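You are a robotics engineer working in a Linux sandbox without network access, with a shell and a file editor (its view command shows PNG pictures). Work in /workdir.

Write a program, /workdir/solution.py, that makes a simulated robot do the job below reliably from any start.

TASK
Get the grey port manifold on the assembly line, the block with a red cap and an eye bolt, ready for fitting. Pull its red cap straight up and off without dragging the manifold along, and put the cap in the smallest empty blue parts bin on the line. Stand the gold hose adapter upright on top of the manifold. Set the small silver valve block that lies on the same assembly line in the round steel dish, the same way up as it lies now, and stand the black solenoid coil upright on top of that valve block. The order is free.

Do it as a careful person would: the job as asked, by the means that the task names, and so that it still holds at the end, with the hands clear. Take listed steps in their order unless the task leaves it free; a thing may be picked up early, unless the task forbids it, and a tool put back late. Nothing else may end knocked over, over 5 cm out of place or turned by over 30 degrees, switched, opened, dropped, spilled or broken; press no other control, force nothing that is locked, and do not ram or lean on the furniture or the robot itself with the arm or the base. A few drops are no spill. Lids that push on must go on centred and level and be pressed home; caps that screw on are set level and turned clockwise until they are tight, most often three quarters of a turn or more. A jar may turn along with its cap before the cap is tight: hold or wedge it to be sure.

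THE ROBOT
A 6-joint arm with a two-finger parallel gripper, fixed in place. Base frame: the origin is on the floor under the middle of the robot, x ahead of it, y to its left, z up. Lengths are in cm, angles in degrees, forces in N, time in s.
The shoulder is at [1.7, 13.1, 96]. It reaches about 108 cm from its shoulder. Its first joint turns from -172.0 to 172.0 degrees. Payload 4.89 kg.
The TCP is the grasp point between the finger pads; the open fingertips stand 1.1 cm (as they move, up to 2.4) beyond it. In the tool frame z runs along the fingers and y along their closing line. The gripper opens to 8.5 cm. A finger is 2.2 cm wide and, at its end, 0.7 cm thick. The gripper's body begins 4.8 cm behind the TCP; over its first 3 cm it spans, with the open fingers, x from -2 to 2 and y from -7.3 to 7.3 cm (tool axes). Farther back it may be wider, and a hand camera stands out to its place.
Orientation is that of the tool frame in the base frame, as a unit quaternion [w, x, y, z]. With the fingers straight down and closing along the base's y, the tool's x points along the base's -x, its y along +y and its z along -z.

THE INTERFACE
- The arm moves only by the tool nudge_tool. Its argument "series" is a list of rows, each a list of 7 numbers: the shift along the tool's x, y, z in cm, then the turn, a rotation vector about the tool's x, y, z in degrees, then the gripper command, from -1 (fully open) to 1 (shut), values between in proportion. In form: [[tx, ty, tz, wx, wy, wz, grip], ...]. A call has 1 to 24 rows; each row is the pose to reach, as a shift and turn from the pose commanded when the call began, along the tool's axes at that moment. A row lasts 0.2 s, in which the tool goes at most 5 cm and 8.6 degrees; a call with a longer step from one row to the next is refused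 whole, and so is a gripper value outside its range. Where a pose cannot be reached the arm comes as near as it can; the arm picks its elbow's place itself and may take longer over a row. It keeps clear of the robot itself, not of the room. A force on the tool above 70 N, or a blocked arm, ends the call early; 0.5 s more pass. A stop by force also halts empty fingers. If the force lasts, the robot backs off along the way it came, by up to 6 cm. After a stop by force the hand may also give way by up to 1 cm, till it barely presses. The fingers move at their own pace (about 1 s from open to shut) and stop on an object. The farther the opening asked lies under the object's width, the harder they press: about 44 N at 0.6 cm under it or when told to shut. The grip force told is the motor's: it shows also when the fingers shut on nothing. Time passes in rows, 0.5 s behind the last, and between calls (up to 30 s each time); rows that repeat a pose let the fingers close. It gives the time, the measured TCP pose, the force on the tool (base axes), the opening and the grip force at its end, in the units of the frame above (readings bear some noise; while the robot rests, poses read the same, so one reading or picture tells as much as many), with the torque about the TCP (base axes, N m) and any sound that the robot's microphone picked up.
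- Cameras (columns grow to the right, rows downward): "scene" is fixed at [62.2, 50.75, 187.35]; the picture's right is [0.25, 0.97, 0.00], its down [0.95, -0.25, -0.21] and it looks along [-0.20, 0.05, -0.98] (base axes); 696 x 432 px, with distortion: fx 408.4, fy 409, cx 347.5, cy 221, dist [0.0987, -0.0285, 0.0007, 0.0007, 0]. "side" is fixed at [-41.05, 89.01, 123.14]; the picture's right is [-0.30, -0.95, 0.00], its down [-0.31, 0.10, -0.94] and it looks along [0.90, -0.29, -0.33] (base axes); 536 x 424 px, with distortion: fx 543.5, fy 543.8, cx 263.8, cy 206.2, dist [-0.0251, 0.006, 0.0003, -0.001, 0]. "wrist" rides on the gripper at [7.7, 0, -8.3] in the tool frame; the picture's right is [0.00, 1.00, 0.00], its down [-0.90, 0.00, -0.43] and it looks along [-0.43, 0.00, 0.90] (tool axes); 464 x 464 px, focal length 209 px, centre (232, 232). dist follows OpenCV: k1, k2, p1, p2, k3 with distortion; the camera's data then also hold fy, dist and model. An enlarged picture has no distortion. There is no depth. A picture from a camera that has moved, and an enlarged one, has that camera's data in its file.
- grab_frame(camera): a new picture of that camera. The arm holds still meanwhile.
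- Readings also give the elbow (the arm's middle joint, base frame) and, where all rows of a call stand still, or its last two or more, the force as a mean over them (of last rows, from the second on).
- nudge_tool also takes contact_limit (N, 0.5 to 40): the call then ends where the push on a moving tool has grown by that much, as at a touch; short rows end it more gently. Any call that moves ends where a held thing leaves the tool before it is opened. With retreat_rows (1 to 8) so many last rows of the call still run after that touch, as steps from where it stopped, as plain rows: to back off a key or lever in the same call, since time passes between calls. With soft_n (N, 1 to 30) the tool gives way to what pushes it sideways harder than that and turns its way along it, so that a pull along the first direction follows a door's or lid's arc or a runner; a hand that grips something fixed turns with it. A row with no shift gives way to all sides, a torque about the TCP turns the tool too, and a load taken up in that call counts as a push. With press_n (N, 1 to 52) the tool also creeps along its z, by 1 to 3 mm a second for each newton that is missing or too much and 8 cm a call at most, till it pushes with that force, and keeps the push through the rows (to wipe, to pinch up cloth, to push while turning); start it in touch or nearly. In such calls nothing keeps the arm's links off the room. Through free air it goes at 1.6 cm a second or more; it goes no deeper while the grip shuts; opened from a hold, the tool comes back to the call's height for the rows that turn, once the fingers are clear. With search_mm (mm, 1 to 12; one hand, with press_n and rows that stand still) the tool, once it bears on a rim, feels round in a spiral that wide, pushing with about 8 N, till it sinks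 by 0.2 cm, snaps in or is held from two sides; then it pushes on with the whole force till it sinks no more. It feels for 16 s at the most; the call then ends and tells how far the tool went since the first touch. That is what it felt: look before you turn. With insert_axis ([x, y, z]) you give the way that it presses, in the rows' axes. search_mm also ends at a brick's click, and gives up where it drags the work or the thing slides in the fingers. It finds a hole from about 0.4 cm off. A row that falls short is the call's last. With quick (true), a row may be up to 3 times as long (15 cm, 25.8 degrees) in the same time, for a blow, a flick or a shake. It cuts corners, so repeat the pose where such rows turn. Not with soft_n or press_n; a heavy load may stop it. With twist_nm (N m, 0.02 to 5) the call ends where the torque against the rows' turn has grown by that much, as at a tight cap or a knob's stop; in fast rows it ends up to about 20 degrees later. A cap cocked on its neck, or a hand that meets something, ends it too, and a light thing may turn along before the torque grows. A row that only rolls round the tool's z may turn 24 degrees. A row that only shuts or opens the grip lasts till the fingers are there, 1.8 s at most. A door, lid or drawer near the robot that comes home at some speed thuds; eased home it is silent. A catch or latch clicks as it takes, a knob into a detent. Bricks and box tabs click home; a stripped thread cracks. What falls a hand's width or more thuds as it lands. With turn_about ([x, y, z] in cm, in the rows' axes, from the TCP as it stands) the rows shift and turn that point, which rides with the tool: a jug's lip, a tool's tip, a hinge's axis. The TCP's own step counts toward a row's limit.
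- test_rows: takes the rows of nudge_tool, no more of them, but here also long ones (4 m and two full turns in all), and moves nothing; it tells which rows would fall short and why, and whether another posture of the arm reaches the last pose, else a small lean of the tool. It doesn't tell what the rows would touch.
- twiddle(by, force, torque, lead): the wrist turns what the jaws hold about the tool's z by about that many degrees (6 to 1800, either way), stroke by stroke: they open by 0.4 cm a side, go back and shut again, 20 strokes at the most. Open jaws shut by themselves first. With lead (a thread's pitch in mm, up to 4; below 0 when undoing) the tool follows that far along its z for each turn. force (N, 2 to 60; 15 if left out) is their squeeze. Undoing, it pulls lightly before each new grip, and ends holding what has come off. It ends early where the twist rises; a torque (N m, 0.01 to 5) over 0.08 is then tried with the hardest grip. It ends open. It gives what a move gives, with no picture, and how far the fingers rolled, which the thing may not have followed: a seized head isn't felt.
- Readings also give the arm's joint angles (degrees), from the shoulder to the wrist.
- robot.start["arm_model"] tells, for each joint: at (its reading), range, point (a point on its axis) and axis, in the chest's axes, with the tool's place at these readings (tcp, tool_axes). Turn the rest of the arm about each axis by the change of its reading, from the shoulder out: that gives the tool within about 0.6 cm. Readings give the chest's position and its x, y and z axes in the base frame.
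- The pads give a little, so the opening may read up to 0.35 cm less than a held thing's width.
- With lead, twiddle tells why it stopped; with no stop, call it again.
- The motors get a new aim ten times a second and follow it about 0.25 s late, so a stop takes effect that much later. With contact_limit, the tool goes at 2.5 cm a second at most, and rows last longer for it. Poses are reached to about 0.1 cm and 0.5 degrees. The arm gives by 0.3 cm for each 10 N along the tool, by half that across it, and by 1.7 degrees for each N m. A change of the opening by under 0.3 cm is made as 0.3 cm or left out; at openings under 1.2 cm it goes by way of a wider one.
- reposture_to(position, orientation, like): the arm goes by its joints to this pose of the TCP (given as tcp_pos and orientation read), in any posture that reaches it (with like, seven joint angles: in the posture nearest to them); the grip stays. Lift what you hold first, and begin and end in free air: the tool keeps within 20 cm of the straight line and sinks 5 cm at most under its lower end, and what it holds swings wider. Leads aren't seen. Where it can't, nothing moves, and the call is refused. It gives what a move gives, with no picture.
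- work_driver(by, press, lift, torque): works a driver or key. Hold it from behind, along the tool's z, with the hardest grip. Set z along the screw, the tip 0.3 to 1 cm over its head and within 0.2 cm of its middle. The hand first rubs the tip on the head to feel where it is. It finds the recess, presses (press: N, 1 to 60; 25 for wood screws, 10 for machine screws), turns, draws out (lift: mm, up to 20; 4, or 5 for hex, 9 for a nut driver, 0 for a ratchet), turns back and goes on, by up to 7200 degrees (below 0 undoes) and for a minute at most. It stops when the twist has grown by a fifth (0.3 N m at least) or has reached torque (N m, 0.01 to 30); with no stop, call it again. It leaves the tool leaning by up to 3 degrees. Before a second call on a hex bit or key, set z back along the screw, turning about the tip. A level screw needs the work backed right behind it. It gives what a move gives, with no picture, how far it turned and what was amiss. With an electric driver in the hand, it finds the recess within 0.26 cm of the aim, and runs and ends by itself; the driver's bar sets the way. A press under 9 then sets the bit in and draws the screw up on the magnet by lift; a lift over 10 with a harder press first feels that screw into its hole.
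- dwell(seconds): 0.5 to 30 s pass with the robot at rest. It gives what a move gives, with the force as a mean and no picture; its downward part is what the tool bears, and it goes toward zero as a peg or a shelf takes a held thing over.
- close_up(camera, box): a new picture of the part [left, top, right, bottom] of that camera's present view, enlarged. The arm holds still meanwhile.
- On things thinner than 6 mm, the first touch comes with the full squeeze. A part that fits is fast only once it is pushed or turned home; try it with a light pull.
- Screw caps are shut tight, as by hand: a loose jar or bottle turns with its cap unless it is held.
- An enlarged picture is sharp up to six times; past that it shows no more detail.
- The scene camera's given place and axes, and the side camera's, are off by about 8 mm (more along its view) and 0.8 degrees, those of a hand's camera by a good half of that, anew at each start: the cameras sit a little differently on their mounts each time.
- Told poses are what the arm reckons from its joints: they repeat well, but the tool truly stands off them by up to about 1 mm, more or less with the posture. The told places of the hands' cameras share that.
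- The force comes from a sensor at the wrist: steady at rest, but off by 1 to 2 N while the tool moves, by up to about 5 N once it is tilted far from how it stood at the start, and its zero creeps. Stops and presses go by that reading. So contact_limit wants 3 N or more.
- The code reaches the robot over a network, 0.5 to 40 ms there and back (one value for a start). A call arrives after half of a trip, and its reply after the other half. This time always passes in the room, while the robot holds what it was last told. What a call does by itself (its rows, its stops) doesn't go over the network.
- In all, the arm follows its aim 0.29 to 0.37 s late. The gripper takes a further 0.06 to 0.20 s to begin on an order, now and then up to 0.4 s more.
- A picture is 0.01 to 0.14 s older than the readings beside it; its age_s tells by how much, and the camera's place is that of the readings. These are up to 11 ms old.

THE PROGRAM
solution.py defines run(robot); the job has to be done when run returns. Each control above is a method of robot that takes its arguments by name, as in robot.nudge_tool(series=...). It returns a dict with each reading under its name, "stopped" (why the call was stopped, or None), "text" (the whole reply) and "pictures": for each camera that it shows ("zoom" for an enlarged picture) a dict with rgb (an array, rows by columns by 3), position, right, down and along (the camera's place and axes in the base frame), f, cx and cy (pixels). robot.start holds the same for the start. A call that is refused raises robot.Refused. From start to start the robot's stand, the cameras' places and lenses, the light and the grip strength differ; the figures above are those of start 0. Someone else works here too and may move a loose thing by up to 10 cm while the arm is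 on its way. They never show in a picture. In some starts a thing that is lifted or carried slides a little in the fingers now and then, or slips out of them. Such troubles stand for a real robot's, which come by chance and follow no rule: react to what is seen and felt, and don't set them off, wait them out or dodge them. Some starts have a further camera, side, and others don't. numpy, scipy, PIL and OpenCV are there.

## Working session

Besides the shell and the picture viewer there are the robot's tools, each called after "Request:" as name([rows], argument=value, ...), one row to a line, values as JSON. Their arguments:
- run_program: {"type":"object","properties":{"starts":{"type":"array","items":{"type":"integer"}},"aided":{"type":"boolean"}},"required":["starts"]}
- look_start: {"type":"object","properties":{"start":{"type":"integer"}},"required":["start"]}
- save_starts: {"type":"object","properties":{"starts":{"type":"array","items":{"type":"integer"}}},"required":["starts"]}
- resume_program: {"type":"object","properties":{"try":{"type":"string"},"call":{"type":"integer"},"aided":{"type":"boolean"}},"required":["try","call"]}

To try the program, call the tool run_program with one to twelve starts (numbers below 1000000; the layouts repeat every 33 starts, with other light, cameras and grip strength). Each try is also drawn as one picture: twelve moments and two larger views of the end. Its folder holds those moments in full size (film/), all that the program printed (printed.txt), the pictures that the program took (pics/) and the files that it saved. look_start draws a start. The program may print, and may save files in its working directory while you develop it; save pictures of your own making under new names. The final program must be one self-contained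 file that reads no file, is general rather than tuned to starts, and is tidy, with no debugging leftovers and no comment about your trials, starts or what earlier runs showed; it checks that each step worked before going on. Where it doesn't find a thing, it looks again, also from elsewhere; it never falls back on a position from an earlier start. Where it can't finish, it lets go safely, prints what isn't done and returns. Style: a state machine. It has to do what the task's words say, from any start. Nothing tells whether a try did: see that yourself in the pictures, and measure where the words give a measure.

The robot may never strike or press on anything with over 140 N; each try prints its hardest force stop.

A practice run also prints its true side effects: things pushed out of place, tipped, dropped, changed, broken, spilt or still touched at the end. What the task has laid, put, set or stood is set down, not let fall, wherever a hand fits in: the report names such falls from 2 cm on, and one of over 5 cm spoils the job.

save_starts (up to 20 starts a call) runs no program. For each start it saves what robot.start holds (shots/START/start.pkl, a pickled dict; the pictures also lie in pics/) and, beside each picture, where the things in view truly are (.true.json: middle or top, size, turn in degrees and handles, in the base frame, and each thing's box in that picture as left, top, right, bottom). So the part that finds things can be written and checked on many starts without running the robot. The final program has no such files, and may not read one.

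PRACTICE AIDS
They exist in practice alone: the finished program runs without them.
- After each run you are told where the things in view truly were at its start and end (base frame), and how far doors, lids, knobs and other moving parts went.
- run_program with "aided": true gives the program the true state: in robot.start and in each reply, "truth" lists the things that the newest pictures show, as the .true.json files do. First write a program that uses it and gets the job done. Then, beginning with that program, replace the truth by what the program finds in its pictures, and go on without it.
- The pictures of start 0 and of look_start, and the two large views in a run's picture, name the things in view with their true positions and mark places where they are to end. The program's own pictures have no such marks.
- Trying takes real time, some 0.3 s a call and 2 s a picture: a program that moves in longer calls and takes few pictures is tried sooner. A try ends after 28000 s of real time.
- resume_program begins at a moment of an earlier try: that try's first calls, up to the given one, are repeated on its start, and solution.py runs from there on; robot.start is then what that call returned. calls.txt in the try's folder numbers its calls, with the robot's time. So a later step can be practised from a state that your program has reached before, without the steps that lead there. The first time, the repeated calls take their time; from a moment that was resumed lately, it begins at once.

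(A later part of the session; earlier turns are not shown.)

View /workdir/dev/a.png

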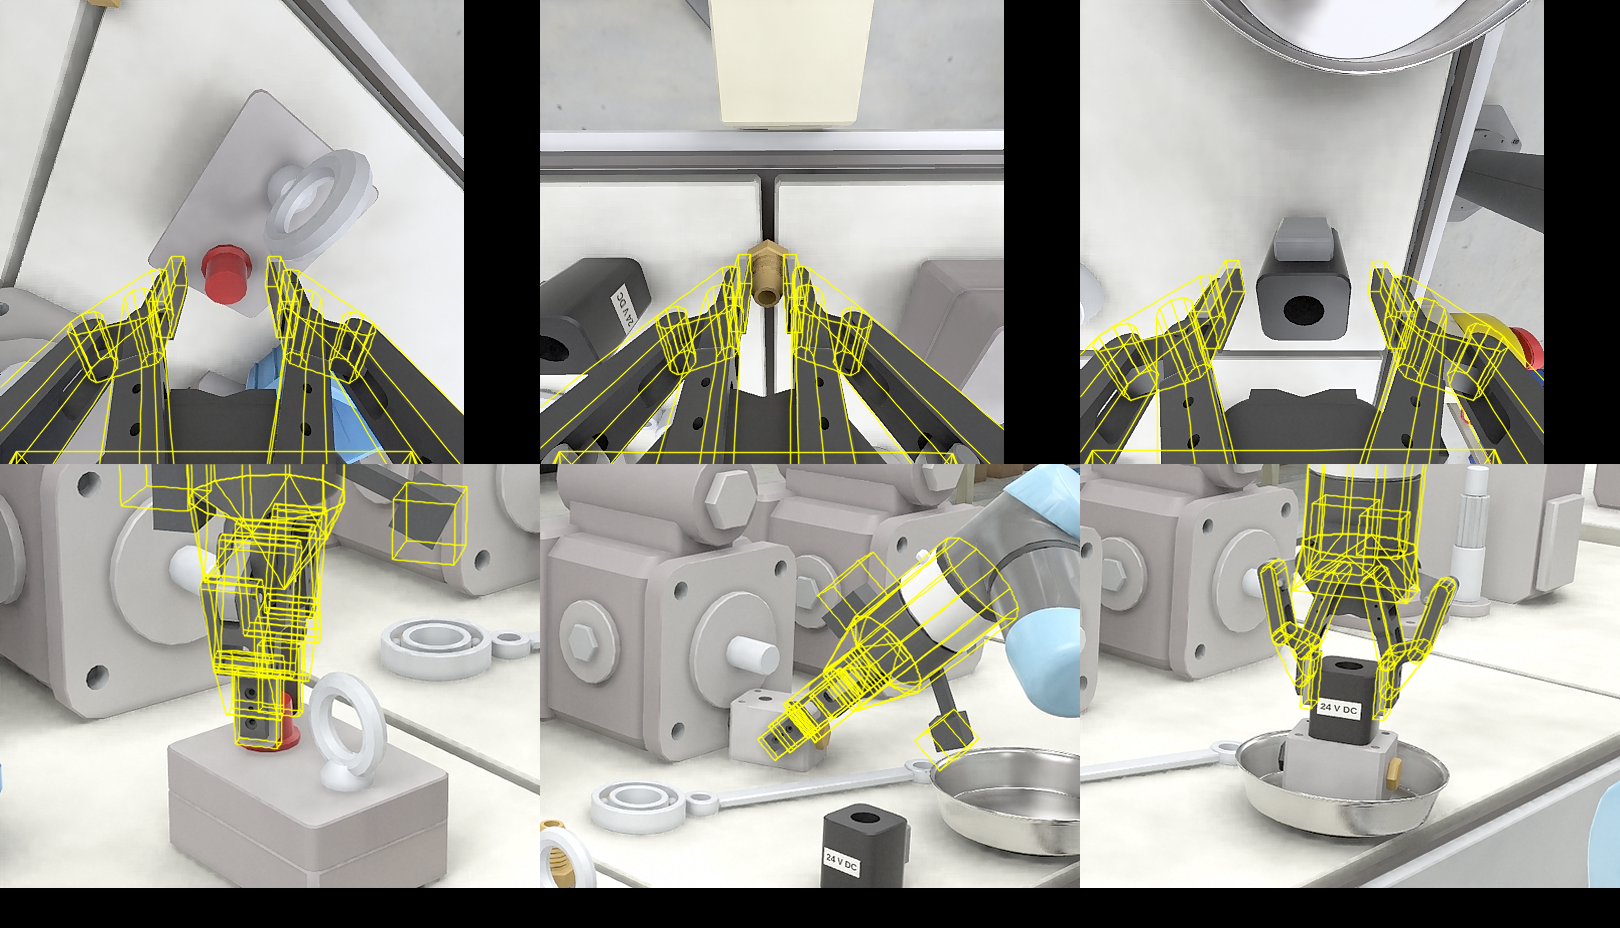

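```bash
cd /workdir && ls -R src dev | head -80 && cat dev/build.sh && cat src/a_head.py
```

```text
dev:
a.png
aided1.py
b.png
build.sh
lib0.py
m0.png
m1.png
m2.png
m3.png
mont.py
mount2.npy
ms.png
mw.png
showlog.py
sol.py
summ.py
summ2.py
t1.py
t2.py
tri.py
util.py

src:
a_head.py
b_models.py
c_vision.py
#!/bin/bash
cd /workdir; cat src/[a-y]_*.py > dev/sol.py
"""Ready the port manifold and stack the valve block and its coil in the steel dish.

Things are found by fitting simple solid models to the edges and colours in the pictures. Grasps
and paths are chosen by their clearance from what was found, and a state machine runs the job.
Lengths are in cm, angles in degrees, and poses are 4x4 matrices in the robot's base frame.
"""
import itertools
from dataclasses import dataclass

import cv2
import numpy as np
from scipy.ndimage import gaussian_filter1d, maximum_filter
from scipy.spatial import ConvexHull
from scipy.spatial.transform import Rotation

X, Y, Z = np.eye(3)


class Trouble(Exception):
    """A step did not work as planned."""


# ---------------------------------------------------------------------------------- geometry

def unit(v):
    return v / np.maximum(np.linalg.norm(v, axis=-1, keepdims=True), 1e-12)


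def turn(axis, degrees):
    return Rotation.from_rotvec(np.asarray(axis, float) * degrees, degrees=True).as_matrix()


def turn_vector(rotation):
    return Rotation.from_matrix(rotation).as_rotvec(degrees=True)


def angle(a, b):
    return np.degrees(np.arctan2(np.linalg.norm(np.cross(a, b)), a @ b))


def heading(v):
    return np.degrees(np.arctan2(v[1], v[0]))


def frame(rotation=np.eye(3), position=(0, 0, 0)):
    pose = np.eye(4)
    pose[:3, :3], pose[:3, 3] = rotation, position
    return pose


def inverse(pose):
    return frame(pose[:3, :3].T, -pose[:3, :3].T @ pose[:3, 3])


def apply(pose, points):
    return np.asarray(points, float) @ pose[:3, :3].T + pose[:3, 3]


def shifted(pose, shift):
    return frame(pose[:3, :3], pose[:3, 3] + shift)


def blend(a, b, share):
    twist = turn_vector(b[:3, :3] @ a[:3, :3].T)
    return frame(turn(twist, share) @ a[:3, :3], a[:3, 3] + share * (b[:3, 3] - a[:3, 3]))


def circle(radius, sides=14, centre=(0, 0)):
    a = np.arange(sides) * 2 * np.pi / sides
    return np.c_[np.cos(a), np.sin(a)] * radius + centre


def rectangle(length, width, corner=0.0, steps=3):
    """Outline of a rectangle whose corners are rounded in so many straight steps."""
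    arc = np.linspace(0, np.pi / 2, steps + 1)
    quarter = np.c_[np.cos(arc), np.sin(arc)] * corner + [length / 2 - corner, width / 2 - corner]
    return np.vstack([quarter * signs for signs in itertools.product((1, -1), repeat=2)])


def loft(*layers, axes=(0, 1, 2)):
    """Corner points of outlines stacked at given heights: (outline, height), ..."""
    points = np.vstack([np.c_[outline, np.full(len(outline), z)] for outline, z in layers])
    return points[:, axes]


def box(xs, ys, zs):
    return np.array(list(itertools.product(xs, ys, zs)), float)


class Solid:
    """A convex piece of a thing."""

    def __init__(self, points, colour="grey"):
        self.colour = colour
        self.hull = hull = ConvexHull(points)
        self.corners = hull.points[hull.vertices]
        self.planes = np.unique(hull.equations.round(4), axis=0)

    def edges(self):
        """Yields the two ends of each edge and the normals of the two faces that meet in it."""
        hull, normals = self.hull, self.hull.equations[:, :3]
        for i, neighbours in enumerate(hull.neighbors):
            for k, j in enumerate(neighbours):
                if j > i and normals[i] @ normals[j] < 0.9999:
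                    yield (*hull.points[np.delete(hull.simplices[i], k)], normals[i], normals[j])

    def distance(self, points):
        """How far the points lie outside (a lower bound), or, if negative, inside."""
        return (points @ self.planes[:, :3].T + self.planes[:, 3]).max(axis=1)

    def crossed(self, starts, ends):
        """Which of the segments run through the solid."""
        height = starts @ self.planes[:, :3].T + self.planes[:, 3]
        rate = (ends - starts) @ self.planes[:, :3].T
        at = -height / np.where(np.abs(rate) < 1e-9, 1e-9, rate)
        enter = np.where(rate <= -1e-9, at, 0).max(axis=1, initial=0)
        leave = np.where(rate > -1e-9, at, 1).min(axis=1, initial=1)
        return enter < leave
```

```bash
cd /workdir && cat src/b_models.py && cat src/c_vision.py
```

```text
# ---------------------------------------------------------------------------------- the things

@dataclass
class Mark:
    """A round hole or spot in a face; the colour is None unless it can be relied on."""
    centre: tuple
    normal: np.ndarray
    radius: float
    colour: str = None


class Model:
    """A thing's shape in its own frame, whose origin is the middle of its foot."""

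    def __init__(self, name, solids, marks=(), period=360, spacing=0.3):
        self.name, self.solids, self.period = name, solids, period
        self.corners = np.vstack([s.corners for s in solids])
        self.height = self.corners[:, 2].max()
        self.middle = Z * self.height / 2
        self.radius = np.linalg.norm(self.corners - self.middle, axis=1).max()
        edges, patches = [], []
        for index, solid in enumerate(solids):
            for a, b, left, right in solid.edges():
                length = np.linalg.norm(b - a)
                count = int(length / spacing + 0.6)
                edges += [(a + (b - a) * (k + 0.5) / count, (b - a) / length, left, right,
                           unit(left + right), index, solid.colour) for k in range(count)]
            if solid.colour in COLOURS:
                for corners, plane in zip(solid.hull.points[solid.hull.simplices],
                                          solid.hull.equations):
                    patches.append((corners.mean(axis=0), plane[:3], index, solid.colour))
        for mark in marks:
            centre = np.array(mark.centre, float)
            index = int(np.argmin([abs(s.distance(centre[None])[0]) for s in solids]))
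            u = np.roll(mark.normal, 1)
            for c, s in circle(1.0, max(8, int(2 * np.pi * mark.radius / spacing))):
                outward = c * u + s * np.cross(mark.normal, u)
                edges.append((centre + mark.radius * outward, np.cross(mark.normal, outward),
                              mark.normal, mark.normal, outward, index, mark.colour or "grey"))
        self.edges = [np.array(column) for column in zip(*edges)]
        self.patches = [np.array(column) for column in zip(*patches)]

    def distance(self, pose, points):
        local = apply(inverse(pose), points)
        return np.min([s.distance(local) for s in self.solids], axis=0)

    def rested(self, rotation, place):
        """The pose, thus turned, whose middle is over the place and whose lowest point is at it."""
        position = place - rotation @ self.middle
        position[2] = place[2] - (self.corners @ rotation[2]).min()
        return frame(rotation, position)


COLOURS = ("red", "gold", "blue", "black")
MANIFOLD_TOP, PORT, EYE = 5.6, np.array([3.0, 0.0, 5.6]), (-3.3, 0.0)
DISH_FLOOR, BIN_FLOOR = 1.4, 0.3

MANIFOLD = Model("manifold", [
    Solid(loft((rectangle(12, 9, 0.7), 0), (rectangle(11.9, 8.9, 0.7), MANIFOLD_TOP))),
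    Solid(loft((circle(1.3, centre=EYE), MANIFOLD_TOP), (circle(0.8, centre=EYE), 6.6))),
    Solid(loft(*[(circle(r, 16, (EYE[0], 8.95)), y)
                 for r, y in ((2.1, -0.55), (2.5, -0.25), (2.5, 0.25), (2.1, 0.55))],
               axes=(0, 2, 1)), "smooth"),
], spacing=0.4)

CAP = Model("cap", [
    Solid(loft((circle(1.65), 0), (circle(1.65), 0.35)), "red"),
    Solid(loft((circle(1.33), 0.35), (circle(1.24), 2.2)), "red"),
], period=0, spacing=0.2)

ADAPTER = Model("adapter", [
    Solid(loft((circle(1.56, 6), 0), (circle(1.56, 6), 0.9)), "gold"),
    Solid(loft((circle(1.06), 0.9), (circle(1.06), 3.05), (circle(0.72), 3.8)), "gold"),
], [Mark((0, 0, 3.8), Z, 0.5)], period=60, spacing=0.15)

COIL = Model("coil", [
    Solid(loft((rectangle(4.4, 4.4, 0.7), 0), (rectangle(4.4, 4.4, 0.7), 5.2)), "black"),
    Solid(box((-1.35, 1.35), (-3.4, -2.2), (1.3, 4.1))),
], spacing=0.25)

BLOCK = Model("valve block", [
    Solid(loft((rectangle(7, 5, 0.3, 1), 0), (rectangle(7, 5, 0.3, 1), 5))),
    Solid(loft(*[(circle(1.2, 6, (0, 2.5)), x) for x in (-4.1, -3.5)], axes=(2, 0, 1)), "gold"),
], [Mark((x, 0, 5), Z, 0.57, "black") for x in (-1.3, 1.3)]
    + [Mark((x, y, 5), Z, 0.3) for x in (-2.7, 2.7) for y in (-1.7, 1.7)], spacing=0.25)

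DISH = Model("dish", [Solid(loft((circle(6.6, 32), 0), (circle(7.35, 32), 4.2)), "smooth")],
             period=0, spacing=0.4)


def bin_model(length, width, height):
    rim = rectangle(length, width, 1.0)
    foot = rectangle(length - 0.6 * height, width - 0.6 * height, 0.8)
    return Model("bin", [Solid(loft((rim, height - 0.9), (rim, height)), "blue"),
                         Solid(loft((foot, 0), (rim * 0.9, height - 0.9)), "blue")],
                 period=180, spacing=0.5)


# ---------------------------------------------------------------------------------- the hand

FULL_OPENING = 8.5
CAMERA_BOX = np.array([8.2, 0.0, -9.3])


def fingertip(opening):
    """How far the fingertips stand beyond the TCP: they swing forward as they shut."""
    swing = 0.645 - (FULL_OPENING - opening) / 11.43
    return 5.715 * np.sqrt(1 - swing ** 2) - 3.27


def hand_solids(opening):
    """Fingers, linkage, body and camera in the tool frame."""
    y, z = opening / 2, fingertip(opening)
    crank = (6.2 - 0.08 * (FULL_OPENING - opening), -8.7 + 0.28 * (FULL_OPENING - opening))

    def link(half_width, thickness, *joints):
        outline = np.vstack([circle(thickness / 2, 8, joint) for joint in joints])
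        return loft((outline, -half_width), (outline, half_width), axes=(2, 0, 1))

    finger = [box((-1.1, 1.1), (y, y + 0.75), (z - 3.75, z)),
              link(1.35, 1.1, (y + 0.9, z - 2.2), (y + 0.75, z - 4.45), (y + 2.55, z - 5.1)),
              link(1.95, 1.1, (y + 0.75, z - 4.45), (1.3, -7.75)),
              link(1.35, 1.1, (y + 2.55, z - 5.1), crank)]
    body = [loft((rectangle(4.0, 7.8), -6.7), (circle(3.9, 12), -10.0)),
            loft((circle(3.9, 12), -10.0), (circle(4.0, 12), -20.0)),
            box((-7.0, -3.5), (-1.8, 1.8), (-14.0, -9.5))]
    return [Solid(p) for p in finger + [f * (1, -1, 1) for f in finger] + body]


# ---------------------------------------------------------------------------------- seeing

class View:
    """One picture, with its camera, and the solids of the hand where they are in the way."""

    def __init__(self, picture, mount=np.eye(4), screens=()):
        self.told = frame(np.c_[picture["right"], picture["down"], picture["along"]],
                          picture["position"])
        self.mount, self.screens = mount, list(screens)
        self.focal = np.array([picture["f"], picture.get("fy", picture["f"])])
        self.centre = np.array([picture["cx"], picture["cy"]], float)
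        self.dist = picture.get("dist")
        rgb = cv2.GaussianBlur(picture["rgb"].astype(np.float32), (0, 0), 0.7)
        self.size = np.array(rgb.shape[1::-1])
        self.tone = np.log(rgb + 20)
        r, g, b = np.moveaxis(rgb / (rgb.sum(axis=2, keepdims=True) + 25), 2, 0)
        self.light = rgb.mean(axis=2)
        red = (r - np.maximum(g, b) - 0.15) / 0.2
        strengths = {"red": red,
                     "gold": np.minimum((np.minimum(g, r - 0.04) - b - 0.05) / 0.1, 2 - red),
                     "blue": (b - r - 0.08) / 0.16,
                     "black": (0.55 - self.light / np.percentile(self.light, 90)) / 0.3}
        self.colour = np.clip(np.dstack([strengths[c] for c in COLOURS]), 0, 1).astype(np.float32)

    @property
    def camera(self):
        return self.told @ self.mount

    @property
    def eye(self):
        return self.camera[:3, 3]

    def project(self, points):
        local = apply(inverse(self.camera), points)
        flat = local[..., :2] / np.maximum(local[..., 2:], 1e-3)
        if self.dist is not None:
            k1, k2, p1, p2, k3 = self.dist
            x, y = flat[..., 0], flat[..., 1]
            r2 = np.minimum(x * x + y * y, 2.0)
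            radial = 1 + r2 * (k1 + r2 * (k2 + r2 * k3))
            flat = np.stack([x * radial + 2 * p1 * x * y + p2 * (r2 + 2 * x * x),
                             y * radial + 2 * p2 * x * y + p1 * (r2 + 2 * y * y)], axis=-1)
        return flat * self.focal + self.centre - 0.5

    def ray(self, pixel):
        flat = (np.asarray(pixel, float) + 0.5 - self.centre) / self.focal
        if self.dist is not None:
            flat = cv2.undistortPoints(flat.reshape(1, 1, 2), np.eye(3), self.dist).ravel()
        return unit(self.camera[:3, :3] @ np.append(flat, 1))

    def inside(self, pixels, margin=2):
        return ((pixels >= margin) & (pixels < self.size - 1 - margin)).all(axis=-1)

    def sees(self, points):
        """Which points lie in the picture with no screen before them."""
        seen = self.inside(self.project(points))
        for pose, solids in self.screens:
            local, eye = apply(inverse(pose), points), apply(inverse(pose), self.eye)
            for solid in solids:
                seen &= ~solid.crossed(local, eye)
        return seen

    @staticmethod
    def sample(image, pixels):
        return cv2.remap(image, np.clip(pixels, -9, 9999).astype(np.float32), None,
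                         cv2.INTER_LINEAR, borderMode=cv2.BORDER_REPLICATE)

    def blobs(self, colour, least=6):
        """The pixels of each patch of a colour."""
        mask = (self.colour[..., COLOURS.index(colour)] > 0.5).astype(np.uint8)
        count, labels, stats, _ = cv2.connectedComponentsWithStats(mask)
        return [np.argwhere(labels == k)[:, ::-1] for k in range(1, count) if stats[k, 4] >= least]


def unhidden(model, points, owner, eye):
    """Which of the model's points are not behind another of its solids, seen from the eye."""
    seen = np.ones(len(points), bool)
    for index, solid in enumerate(model.solids):
        seen &= (owner == index) | ~solid.crossed(points + 0.03 * unit(eye - points), eye)
    return seen


def outline(model, eye):
    """The model's edges that show from the eye: points, tangents, outward directions, and the
    index of the colour that ends at each, or -1."""
    points, tangents, left, right, outward, owner, colours = model.edges
    sight = unit(eye - points)
    facing = np.c_[(left * sight).sum(axis=1), (right * sight).sum(axis=1)] > 0.02
    bend = (left * right).sum(axis=1)
    border = (facing.sum(axis=1) == 1) | (facing[:, 0] & (bend > 0.9999))
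    crease = facing.all(axis=1) & (bend < 0.55) & (colours != "black")
    seen = (border | crease) & unhidden(model, points, owner, eye)
    colour = np.array([COLOURS.index(c) if c in COLOURS else -1 for c in colours])
    for index, solid in enumerate(model.solids):
        backed = solid.crossed(points + 0.05 * outward, points - 30 * sight) & (owner != index)
        seen &= ~(border & backed & (colours == solid.colour) & (colour >= 0))
    return points[seen], tangents[seen], outward[seen], np.where(border, colour, -1)[seen]


class EdgeMatch:
    """The edges that a picture has near the outline of a model at a pose."""

    def __init__(self, view, model, pose, reach):
        points, tangents, outward, colour = outline(model, apply(inverse(pose), view.eye))
        points = apply(pose, points)
        tangents, outward = tangents @ pose[:3, :3].T, outward @ pose[:3, :3].T
        seen = view.sees(points) & view.sees(points + 0.15 * outward)
        self.count, self.share = seen.sum(), seen.mean() if len(seen) else 0
        if self.count < 8:
            return
        self.points, colour = points[seen], colour[seen]
        pixels = view.project(self.points)
        slope = np.stack([view.project(self.points + 0.01 * a) - pixels for a in (X, Y, Z)], 2) * 100
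        along = unit(np.einsum("nij,nj->ni", slope, tangents[seen]))
        across = along[:, ::-1] * (1, -1)
        across *= np.sign(np.einsum("ni,nij,nj->n", across, slope, outward[seen]) + 1e-9)[:, None]
        self.gradient = np.einsum("ni,nij->nj", across, slope)
        scale = np.linalg.norm(self.gradient, axis=1)
        self.gradient /= scale[:, None]
        self.pixel = 1 / np.median(scale)

        step = max(0.7 * self.pixel, 0.02)
        offsets = np.arange(-int(reach / step) - 4, int(reach / step) + 5) * step
        lines = pixels[:, None] + offsets[:, None] * (across * scale[:, None])[:, None]
        sideways = (along * scale[:, None])[:, None] * max(self.pixel, 0.04)

        def slopes(image):
            profile = sum(view.sample(image, lines + k * sideways) for k in range(-2, 3)) / 5
            return gaussian_filter1d(profile, 1.0, axis=1, order=1)

        plain = np.sqrt((slopes(view.tone) ** 2).mean(axis=2)) / 0.012
        tinted = -slopes(view.colour)[np.arange(self.count), :, colour] / 0.06
        response = np.where((colour >= 0)[:, None], tinted, plain)
        before, here, after = response[:, :-2], response[:, 1:-1], response[:, 2:]
        peak = (here > before) & (here >= after) & (here > 0)
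        fine = 0.5 * (before - after) / np.minimum(before - 2 * here + after, -1e-6)
        self.offsets = offsets[1:-1] + np.where(peak, fine, 0) * step
        self.strength = np.where(peak, here ** 2 / (here ** 2 + 1), 0)

    def pull(self, expected, spread):
        """For each point, the offset of its likely edge, and how far to trust that."""
        spread = max(spread, 0.7 * self.pixel)
        weights = self.strength * np.exp(-0.5 * ((self.offsets - expected[:, None]) / spread) ** 2)
        total = weights.sum(axis=1) + 1e-9
        return (weights * self.offsets).sum(axis=1) / total, total / (total + 0.2)

    def support(self):
        if self.count < 8:
            return 0.0
        near = np.abs(self.offsets) < max(0.11, 1.1 * self.pixel)
        return np.minimum(1, 1.5 * (self.strength * near).max(axis=1)).mean()


def colour_support(view, model, pose):
    """The share of the model's coloured faces that show their colour; 1 if none is in view."""
    if not model.patches:
        return 1.0
    points, normals, owner, colours = model.patches
    eye = apply(inverse(pose), view.eye)
    seen = (normals * unit(eye - points)).sum(axis=1) > 0.3
    seen &= unhidden(model, points, owner, eye) & view.sees(apply(pose, points))
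    if seen.sum() < 3:
        return 1.0
    values = view.sample(view.colour, view.project(apply(pose, points[seen]))[None])[0]
    return (values[np.arange(seen.sum()), [COLOURS.index(c) for c in colours[seen]]] > 0.4).mean()


@dataclass
class Fit:
    pose: np.ndarray
    score: float
    share: float


RESTING = (3, 3, 1e-3, 1e-3, 1e-3, 30)
FREE = (3, 3, 3, 30, 30, 30)
MOUNT_PLAY = (0.5, 0.5, 0.5, 0.6, 0.6, 0.6)


def fit(views, model, pose, play=RESTING, axes=np.eye(3), reach=0.8, calibrate=False):
    """Draws the model onto the edges in the views. The play says how far it may shift along and
    turn about the axes. To calibrate, the camera's mount is fitted too, and set in the views."""
    play = np.r_[play, MOUNT_PLAY if calibrate else np.full(6, 1e-6)]
    play[[3, 4, 5, 9, 10, 11]] *= np.pi / 180
    prior, gone = np.diag(play ** -2.0), np.zeros(12)
    for spread in np.geomspace(reach / 2, 0.05, 9 if calibrate else 5):
        matches = [(v, EdgeMatch(v, model, pose, 2.5 * spread)) for v in views]
        middle, terms = apply(pose, model.middle), []
        for view, match in matches:
            if match.count >= 8:
                g, lens = match.gradient, view.camera[:3, :3]
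                terms.append((match, np.c_[g @ axes, np.cross(match.points - middle, g) @ axes,
                                           -g @ lens, -np.cross(match.points - view.eye, g) @ lens]))
        step = np.zeros(12)
        for _ in range(5):
            matrix, vector = prior.copy(), -prior @ gone
            for match, rows in terms:
                offset, trust = match.pull(rows @ step, spread)
                weighted = rows.T * trust / (0.1 + spread) ** 2
                matrix += weighted @ rows
                vector += weighted @ offset
            step = np.linalg.solve(matrix, vector)
        gone += step
        twist = turn(axes @ step[3:6], 180 / np.pi)
        pose = frame(twist, middle + axes @ step[:3] - twist @ middle) @ pose
        if calibrate:
            for view in views:
                view.mount = view.mount @ frame(turn(step[9:], 180 / np.pi), step[6:9])
    matches = [EdgeMatch(v, model, pose, 0.2) for v in views]
    scores = [m.support() * min(1, colour_support(v, model, pose) / 0.8)
              for v, m in zip(views, matches)]
    return Fit(pose, min(scores), min(m.share for m in matches))
```

```bash
cd /workdir && cat dev/util.py dev/lib0.py dev/aided1.py dev/summ2.py dev/showlog.py; ls runs shots | head -100
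```

```text
import sys,pickle; sys.path.insert(0,'/workdir/dev')
import numpy as np,cv2
np.set_printoptions(precision=2,suppress=True,linewidth=160)
import sol as S
from mont import mont
NAMES={'port manifold':'MANIFOLD','port cap':'CAP','hose adapter':'ADAPTER','new solenoid coil':'COIL','valve block':'BLOCK','steel parts dish':'DISH'}
def tpose(t):
    R=S.turn(S.Z,t['yaw']); p=np.array([*t['centre'][:2],t['foot_top_z'][0]])
    if t['name']=='new solenoid coil': p=p+R@[0,0.6,0]
    return S.frame(R,p)
def draw(pic,view,items,sc=1):
    im=cv2.resize(pic['rgb'][:,:,::-1].copy(),None,fx=sc,fy=sc,interpolation=cv2.INTER_CUBIC)
    for model,pose in items:
        pts,_,_,col=S.outline(model,S.apply(S.inverse(pose),view.eye)); P=S.apply(pose,pts); ok=view.sees(P)
        for u,c in zip(view.project(P)[ok],col[ok]):
            cv2.circle(im,tuple((((u+0.5)*sc-0.5)*16).round().astype(int)),16,(0,255,0) if c<0 else (255,0,255),-1,cv2.LINE_AA,4)
    return im
def drawsolids(im,view,pose,solids,sc=1):
    for s in solids:
        for a,b,_,_ in s.edges():
            P=S.apply(pose,np.linspace(a,b,12)); loc=S.apply(S.inverse(view.camera),P); u=view.project(P)[loc[:,2]>1]
            if len(u)>1: cv2.polylines(im,[(np.clip(u,-3000,3000)*sc).round().astype(np.int32)],False,(0,255,255),1,cv2.LINE_AA)
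    return im
def txt(im,s): cv2.putText(im,s,(5,20),0,0.6,(0,0,255),2); return im
import numpy as np, pickle, time
from scipy.spatial.transform import Rotation as Ro
np.set_printoptions(precision=2,suppress=True)
def quatR(q): return Ro.from_quat([q[1],q[2],q[3],q[0]]).as_matrix()
def toolR(yaw,tilt=0.0):
    R0=np.array([[-1,0,0],[0,1,0],[0,0,-1.]])
    return Ro.from_euler('z',yaw,degrees=True).as_matrix()@Ro.from_euler('y',-tilt,degrees=True).as_matrix()@R0
class A:
    def __init__(s,robot):
        s.r=robot; s.grip=-1; s.upd(robot.start); s.log=[]
    def upd(s,d):
        s.d=d; s.p=np.array(d['tcp_pos']); s.R=quatR(d['orientation'])
    def move(s,p,R=None,step=4.0,ang=7.0,**kw):
        R=s.R if R is None else R
        for it in range(6):
            dp=s.R.T@(np.array(p)-s.p); w=Ro.from_matrix(s.R.T@R).as_rotvec(degrees=True)
            if it and np.linalg.norm(dp)<0.15 and np.linalg.norm(w)<0.5: break
            n=max(1,int(np.ceil(max(np.linalg.norm(dp)/step,np.linalg.norm(w)/ang))))
            rows=[[*map(float,dp*k/n),*map(float,w*k/n),s.grip] for k in range(1,min(n,24)+1)]
            s.upd(s.r.nudge_tool(series=rows,**kw))
            if s.d['stopped']: print('STOP',s.d['text']); break
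        return s.d
    def setgrip(s,g):
        s.grip=g; s.upd(s.r.nudge_tool(series=[[0,0,0,0,0,0,g]]))
        return s.d
    def snap(s,tag,cam='wrist',box=None):
        d=s.r.grab_frame(camera=cam) if box is None else s.r.close_up(camera=cam,box=[int(b) for b in box])
        pic=list(d['pictures'].values())[0]
        s.log.append(dict(tag=tag,cam=cam,box=box,pic=pic,p=s.p.copy(),R=s.R.copy(),truth=d.get('truth'),grip=s.d['grip_width']))
        s.last=d
        return pic
    def save(s,name='log.pkl'): pickle.dump(s.log,open(name,'wb'))
def proj(pic,P):
    q=np.array(P)-pic['position']; z=q@pic['along']
    return np.array([pic['cx']+pic['f']*(q@pic['right'])/z,pic['cy']+pic['f']*(q@pic['down'])/z]),z
import numpy as np, pickle, time
from scipy.spatial.transform import Rotation as Ro
np.set_printoptions(precision=2,suppress=True)
def quatR(q): return Ro.from_quat([q[1],q[2],q[3],q[0]]).as_matrix()
def toolR(yaw,tilt=0.0):
    R0=np.array([[-1,0,0],[0,1,0],[0,0,-1.]])
    return Ro.from_euler('z',yaw,degrees=True).as_matrix()@Ro.from_euler('y',-tilt,degrees=True).as_matrix()@R0
class A:
    def __init__(s,robot):
        s.r=robot; s.grip=-1; s.upd(robot.start); s.log=[]
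    def upd(s,d):
        s.d=d; s.p=np.array(d['tcp_pos']); s.R=quatR(d['orientation'])
    def move(s,p,R=None,step=4.0,ang=7.0,**kw):
        R=s.R if R is None else R
        for it in range(6):
            dp=s.R.T@(np.array(p)-s.p); w=Ro.from_matrix(s.R.T@R).as_rotvec(degrees=True)
            if it and np.linalg.norm(dp)<0.15 and np.linalg.norm(w)<0.5: break
            n=max(1,int(np.ceil(max(np.linalg.norm(dp)/step,np.linalg.norm(w)/ang))))
            rows=[[*map(float,dp*k/n),*map(float,w*k/n),s.grip] for k in range(1,min(n,24)+1)]
            s.upd(s.r.nudge_tool(series=rows,**kw))
            if s.d['stopped']: print('STOP',s.d['text']); break
        return s.d
    def setgrip(s,g):
        s.grip=g; s.upd(s.r.nudge_tool(series=[[0,0,0,0,0,0,g]]))
        return s.d
    def snap(s,tag,cam='wrist',box=None):
        d=s.r.grab_frame(camera=cam) if box is None else s.r.close_up(camera=cam,box=[int(b) for b in box])
        pic=list(d['pictures'].values())[0]
        s.log.append(dict(tag=tag,cam=cam,box=box,pic=pic,p=s.p.copy(),R=s.R.copy(),truth=d.get('truth'),grip=s.d['grip_width']))
        s.last=d
        return pic
    def save(s,name='log.pkl'): pickle.dump(s.log,open(name,'wb'))
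def proj(pic,P):
    q=np.array(P)-pic['position']; z=q@pic['along']
    return np.array([pic['cx']+pic['f']*(q@pic['right'])/z,pic['cy']+pic['f']*(q@pic['down'])/z]),z
def g(w): return float(np.clip(1-2*w/8.5,-1,1))
def tip(w):
    s=0.645-(8.5-w)/2/5.715
    return 1.1+5.715*(np.sqrt(1-s*s)-0.764)
class Lost(Exception): pass
def run(robot):
    a=A(robot)
    T={t['name']:t for t in robot.start['truth']}
    out=[]
    held=[None,None]
    def note(tag,d):
        for t in d.get('truth') or []:
            n=t['name']
            if n.startswith('pump') or 'size' not in t: continue
            if n==held[0]:
                rel=a.R.T@(np.array(t['centre'])-a.p)
                if held[1] is not None and np.linalg.norm(rel-held[1])>0.25:
                    out.append(f"{d.get('time_s')} {tag} HELD {n} rel {held[1]} -> {rel} tilt {t['tilt']} yaw {t['yaw']} c {t['centre']}")
                held[1]=rel
            elif n in T and (np.linalg.norm(np.array(t['centre'])-T[n]['centre'])>0.3 or abs(t['yaw']-T[n]['yaw'])>3):
                out.append(f"{d.get('time_s')} {tag} MOVED {n} {T[n]['centre']} {T[n]['yaw']} -> {t['centre']} {t['yaw']} tilt {t['tilt']}")
            T[n]=t
    def mv(tag,p,R=None,**kw):
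        d=a.move(p,R,**kw); note(tag,d)
        if d['stopped'] and 'as much as was asked' not in d['stopped']:
            out.append(f"{d['time_s']} {tag} STOP {d['text']}")
            if held[0]: raise Lost()
    def look(tag,cam='wrist'):
        a.snap(tag,cam); note(tag,a.last)
    def C(n): return np.array(T[n]['centre'])
    def Rz(y): return Ro.from_euler('z',y,degrees=True).as_matrix()
    def take(n): a.setgrip(1); held[:]=[n,None]; note('grip',a.d)
    def rel(w): a.setgrip(g(w)); note('rel',a.d); held[:]=[None,None]
    yaw=T['port manifold']['yaw']; Rm=Rz(yaw)
    def cap():
        for k in range(2):
            c=C('port cap'); mv('tocap',[c[0],c[1],96],toolR(yaw+35)); look('cap')
        c=C('port cap'); mv('tocap',[c[0],c[1],96]); a.setgrip(g(6)); mv('down',[c[0],c[1],83.6+0.5+tip(3.3)]); take('port cap')
        mv('pull',a.p+[0,0,2],step=0.25); mv('up',a.p+[0,0,2])
        b=C('parts bin')-Rm@[1,0,0]; mv('carry',[b[0],b[1],a.p[2]],toolR(yaw),step=2.5); look('bin')
        b=C('parts bin')-Rm@[1,0,0]; mv('carry',[b[0],b[1],a.p[2]],toolR(yaw),step=2.5)
        mv('lower',[b[0],b[1],84]); mv('touch',[b[0],b[1],80],contact_limit=4,step=0.5); rel(4.5); mv('up',[b[0],b[1],96])
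    def adapter():
        for k in range(2):
            c=C('hose adapter'); mv('toad',[c[0],c[1],96],toolR(yaw)); look('ad')
        c=C('hose adapter'); mv('toad',[c[0],c[1],96]);a.setgrip(g(6)); mv('down',[c[0],c[1],78+1.3+tip(2.1)]); take('hose adapter')
        mv('up',a.p+[0,0,7.5],step=2)
        P=C('port manifold')+Rz(T['port manifold']['yaw'])@[2.5,-1.5,0]; mv('carry',[P[0],P[1],a.p[2]],toolR(yaw+60),step=2); look('man')
        P=C('port manifold')+Rz(T['port manifold']['yaw'])@[2.5,-1.5,0]; mv('carry',[P[0],P[1],a.p[2]],toolR(yaw+60),step=2)
        mv('touch',[P[0],P[1],86.5],contact_limit=4,step=0.5); rel(4); mv('up',[P[0],P[1],96])
    def block():
        a.setgrip(g(7.5))
        for k in range(2):
            V=T['valve block']; Rv=Rz(V['yaw']); R=toolR(V['yaw'],45); P=C('valve block')+Rv@[-1.8,0,0.9]
            mv('tov',P-(20 if k==0 else 10)*R[:,2],R); look('v')
        V=T['valve block']; Rv=Rz(V['yaw']); R=toolR(V['yaw'],45); P=C('valve block')+Rv@[-1.8,0,0.9]
        mv('tov',P-10*R[:,2],R); mv('down',P,contact_limit=8,step=1); take('valve block')
        mv('lift',P+[0,0,1.5],step=0.5); mv('out',a.p-Rm@[5,0,0],step=1.5); mv('up',a.p+[0,0,4],step=1.5)
        Q=C('steel parts dish')+Rv@[-1.8,0,0]; mv('carry',[Q[0],Q[1],a.p[2]],step=2); look('dish')
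        Q=C('steel parts dish')+Rv@[-1.8,0,0]; mv('carry',[Q[0],Q[1],a.p[2]],step=2)
        mv('touch',[Q[0],Q[1],81],contact_limit=5,step=0.5); rel(7); mv('back',a.p-10*R[:,2]); mv('up',a.p+[0,0,6])
    def coil():
        for k in range(2):
            c=C('new solenoid coil'); mv('toc',[c[0],c[1],97],toolR(T['new solenoid coil']['yaw']+90)); look('c')
        c=C('new solenoid coil')+Rz(T['new solenoid coil']['yaw'])@[0,0.6,0]; mv('toc',[c[0],c[1],97]); a.setgrip(g(7.5)); mv('down',[c[0],c[1],82.2]); take('new solenoid coil')
        mv('up',a.p+[0,0,8],step=2)
        D=C('valve block'); mv('carry',[D[0],D[1],a.p[2]],toolR(T['valve block']['yaw']+90),step=2); look('blk')
        D=C('valve block'); mv('carry',[D[0],D[1],a.p[2]],step=2)
        mv('touch',[D[0],D[1],86],contact_limit=4,step=0.5); rel(7); mv('up',[D[0],D[1],100])
    import builtins,io,contextlib
    with contextlib.redirect_stdout(io.StringIO()):
      for job in (cap,adapter,block,coil):
        try: job()
        except Lost:
            n=held[0]
            a.upd(robot.dwell(seconds=2)); a.setgrip(-1); held[:]=[None,None]; mv('up',a.p+[0,0,8]); look('lost','scene'); look('lost')
            out.append(f"LOST {T[n]}")
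        except Exception as e: out.append(repr(e))
    open('events.txt','w').write('\n'.join(out)+'\n')
    a.save()
import json,pickle,glob,os,sys
import numpy as np
def truth(s):
    th={}
    for c in ('scene','wrist','side'):
        f=f'shots/{s}/pics/000_{c}.true.json'
        if os.path.exists(f):
            for t in json.load(open(f))['things']:
                th.setdefault(t['name'],t)
    return th
if __name__=='__main__':
  names=set()
  for s in range(40):
    th=truth(s); names|=set(th)
    m=th['port manifold']; a=np.radians(m['yaw']); R=np.array([[np.cos(a),np.sin(a)],[-np.sin(a),np.cos(a)]])
    o=f"{s:2d} M{m['centre']} {m['yaw']:6.1f} "
    for n in ['parts bin','hose adapter','valve block','steel parts dish','new solenoid coil']:
        if n in th:
            r=R@(np.array(th[n]['centre'][:2])-m['centre'][:2]); o+=f" | {n[:6]} {r[0]:5.1f} {r[1]:5.1f} {th[n]['yaw']-m['yaw']:4.0f}"
        else: o+=' | none'
    print(o)
  print(names)
import sys; sys.path.insert(0,'dev')
from mont import *
L=pickle.load(open(sys.argv[1]+'/log.pkl','rb'))
ims=[]
for i,l in enumerate(L):
    if l['tag'].endswith('_z'):
        im=l['pic']['rgb'][:,:,::-1].copy(); cv2.putText(im,str(i)+l['tag'],(5,25),0,0.8,(0,255,255),2); ims.append(im)
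cv2.imwrite('dev/a.png',mont(ims[:12],4,464,464))
if ims[12:]: cv2.imwrite('dev/b.png',mont(ims[12:],4,464,464))
runs:
003_start2
004_start2
005_start2
006_start0
006_start1
006_start3
006_start4
006_start5
006_start6
007_start10
007_start11
007_start12
007_start13
007_start14
007_start15
007_start16
007_start7
007_start8
007_start9
008_start15
009_start15

shots:
0
1
10
11
12
13
14
15
16
17
18
19
2
20
21
22
23
24
25
26
27
28
29
3
30
31
32
33
34
35
36
37
38
39
4
5
6
7
8
9
```

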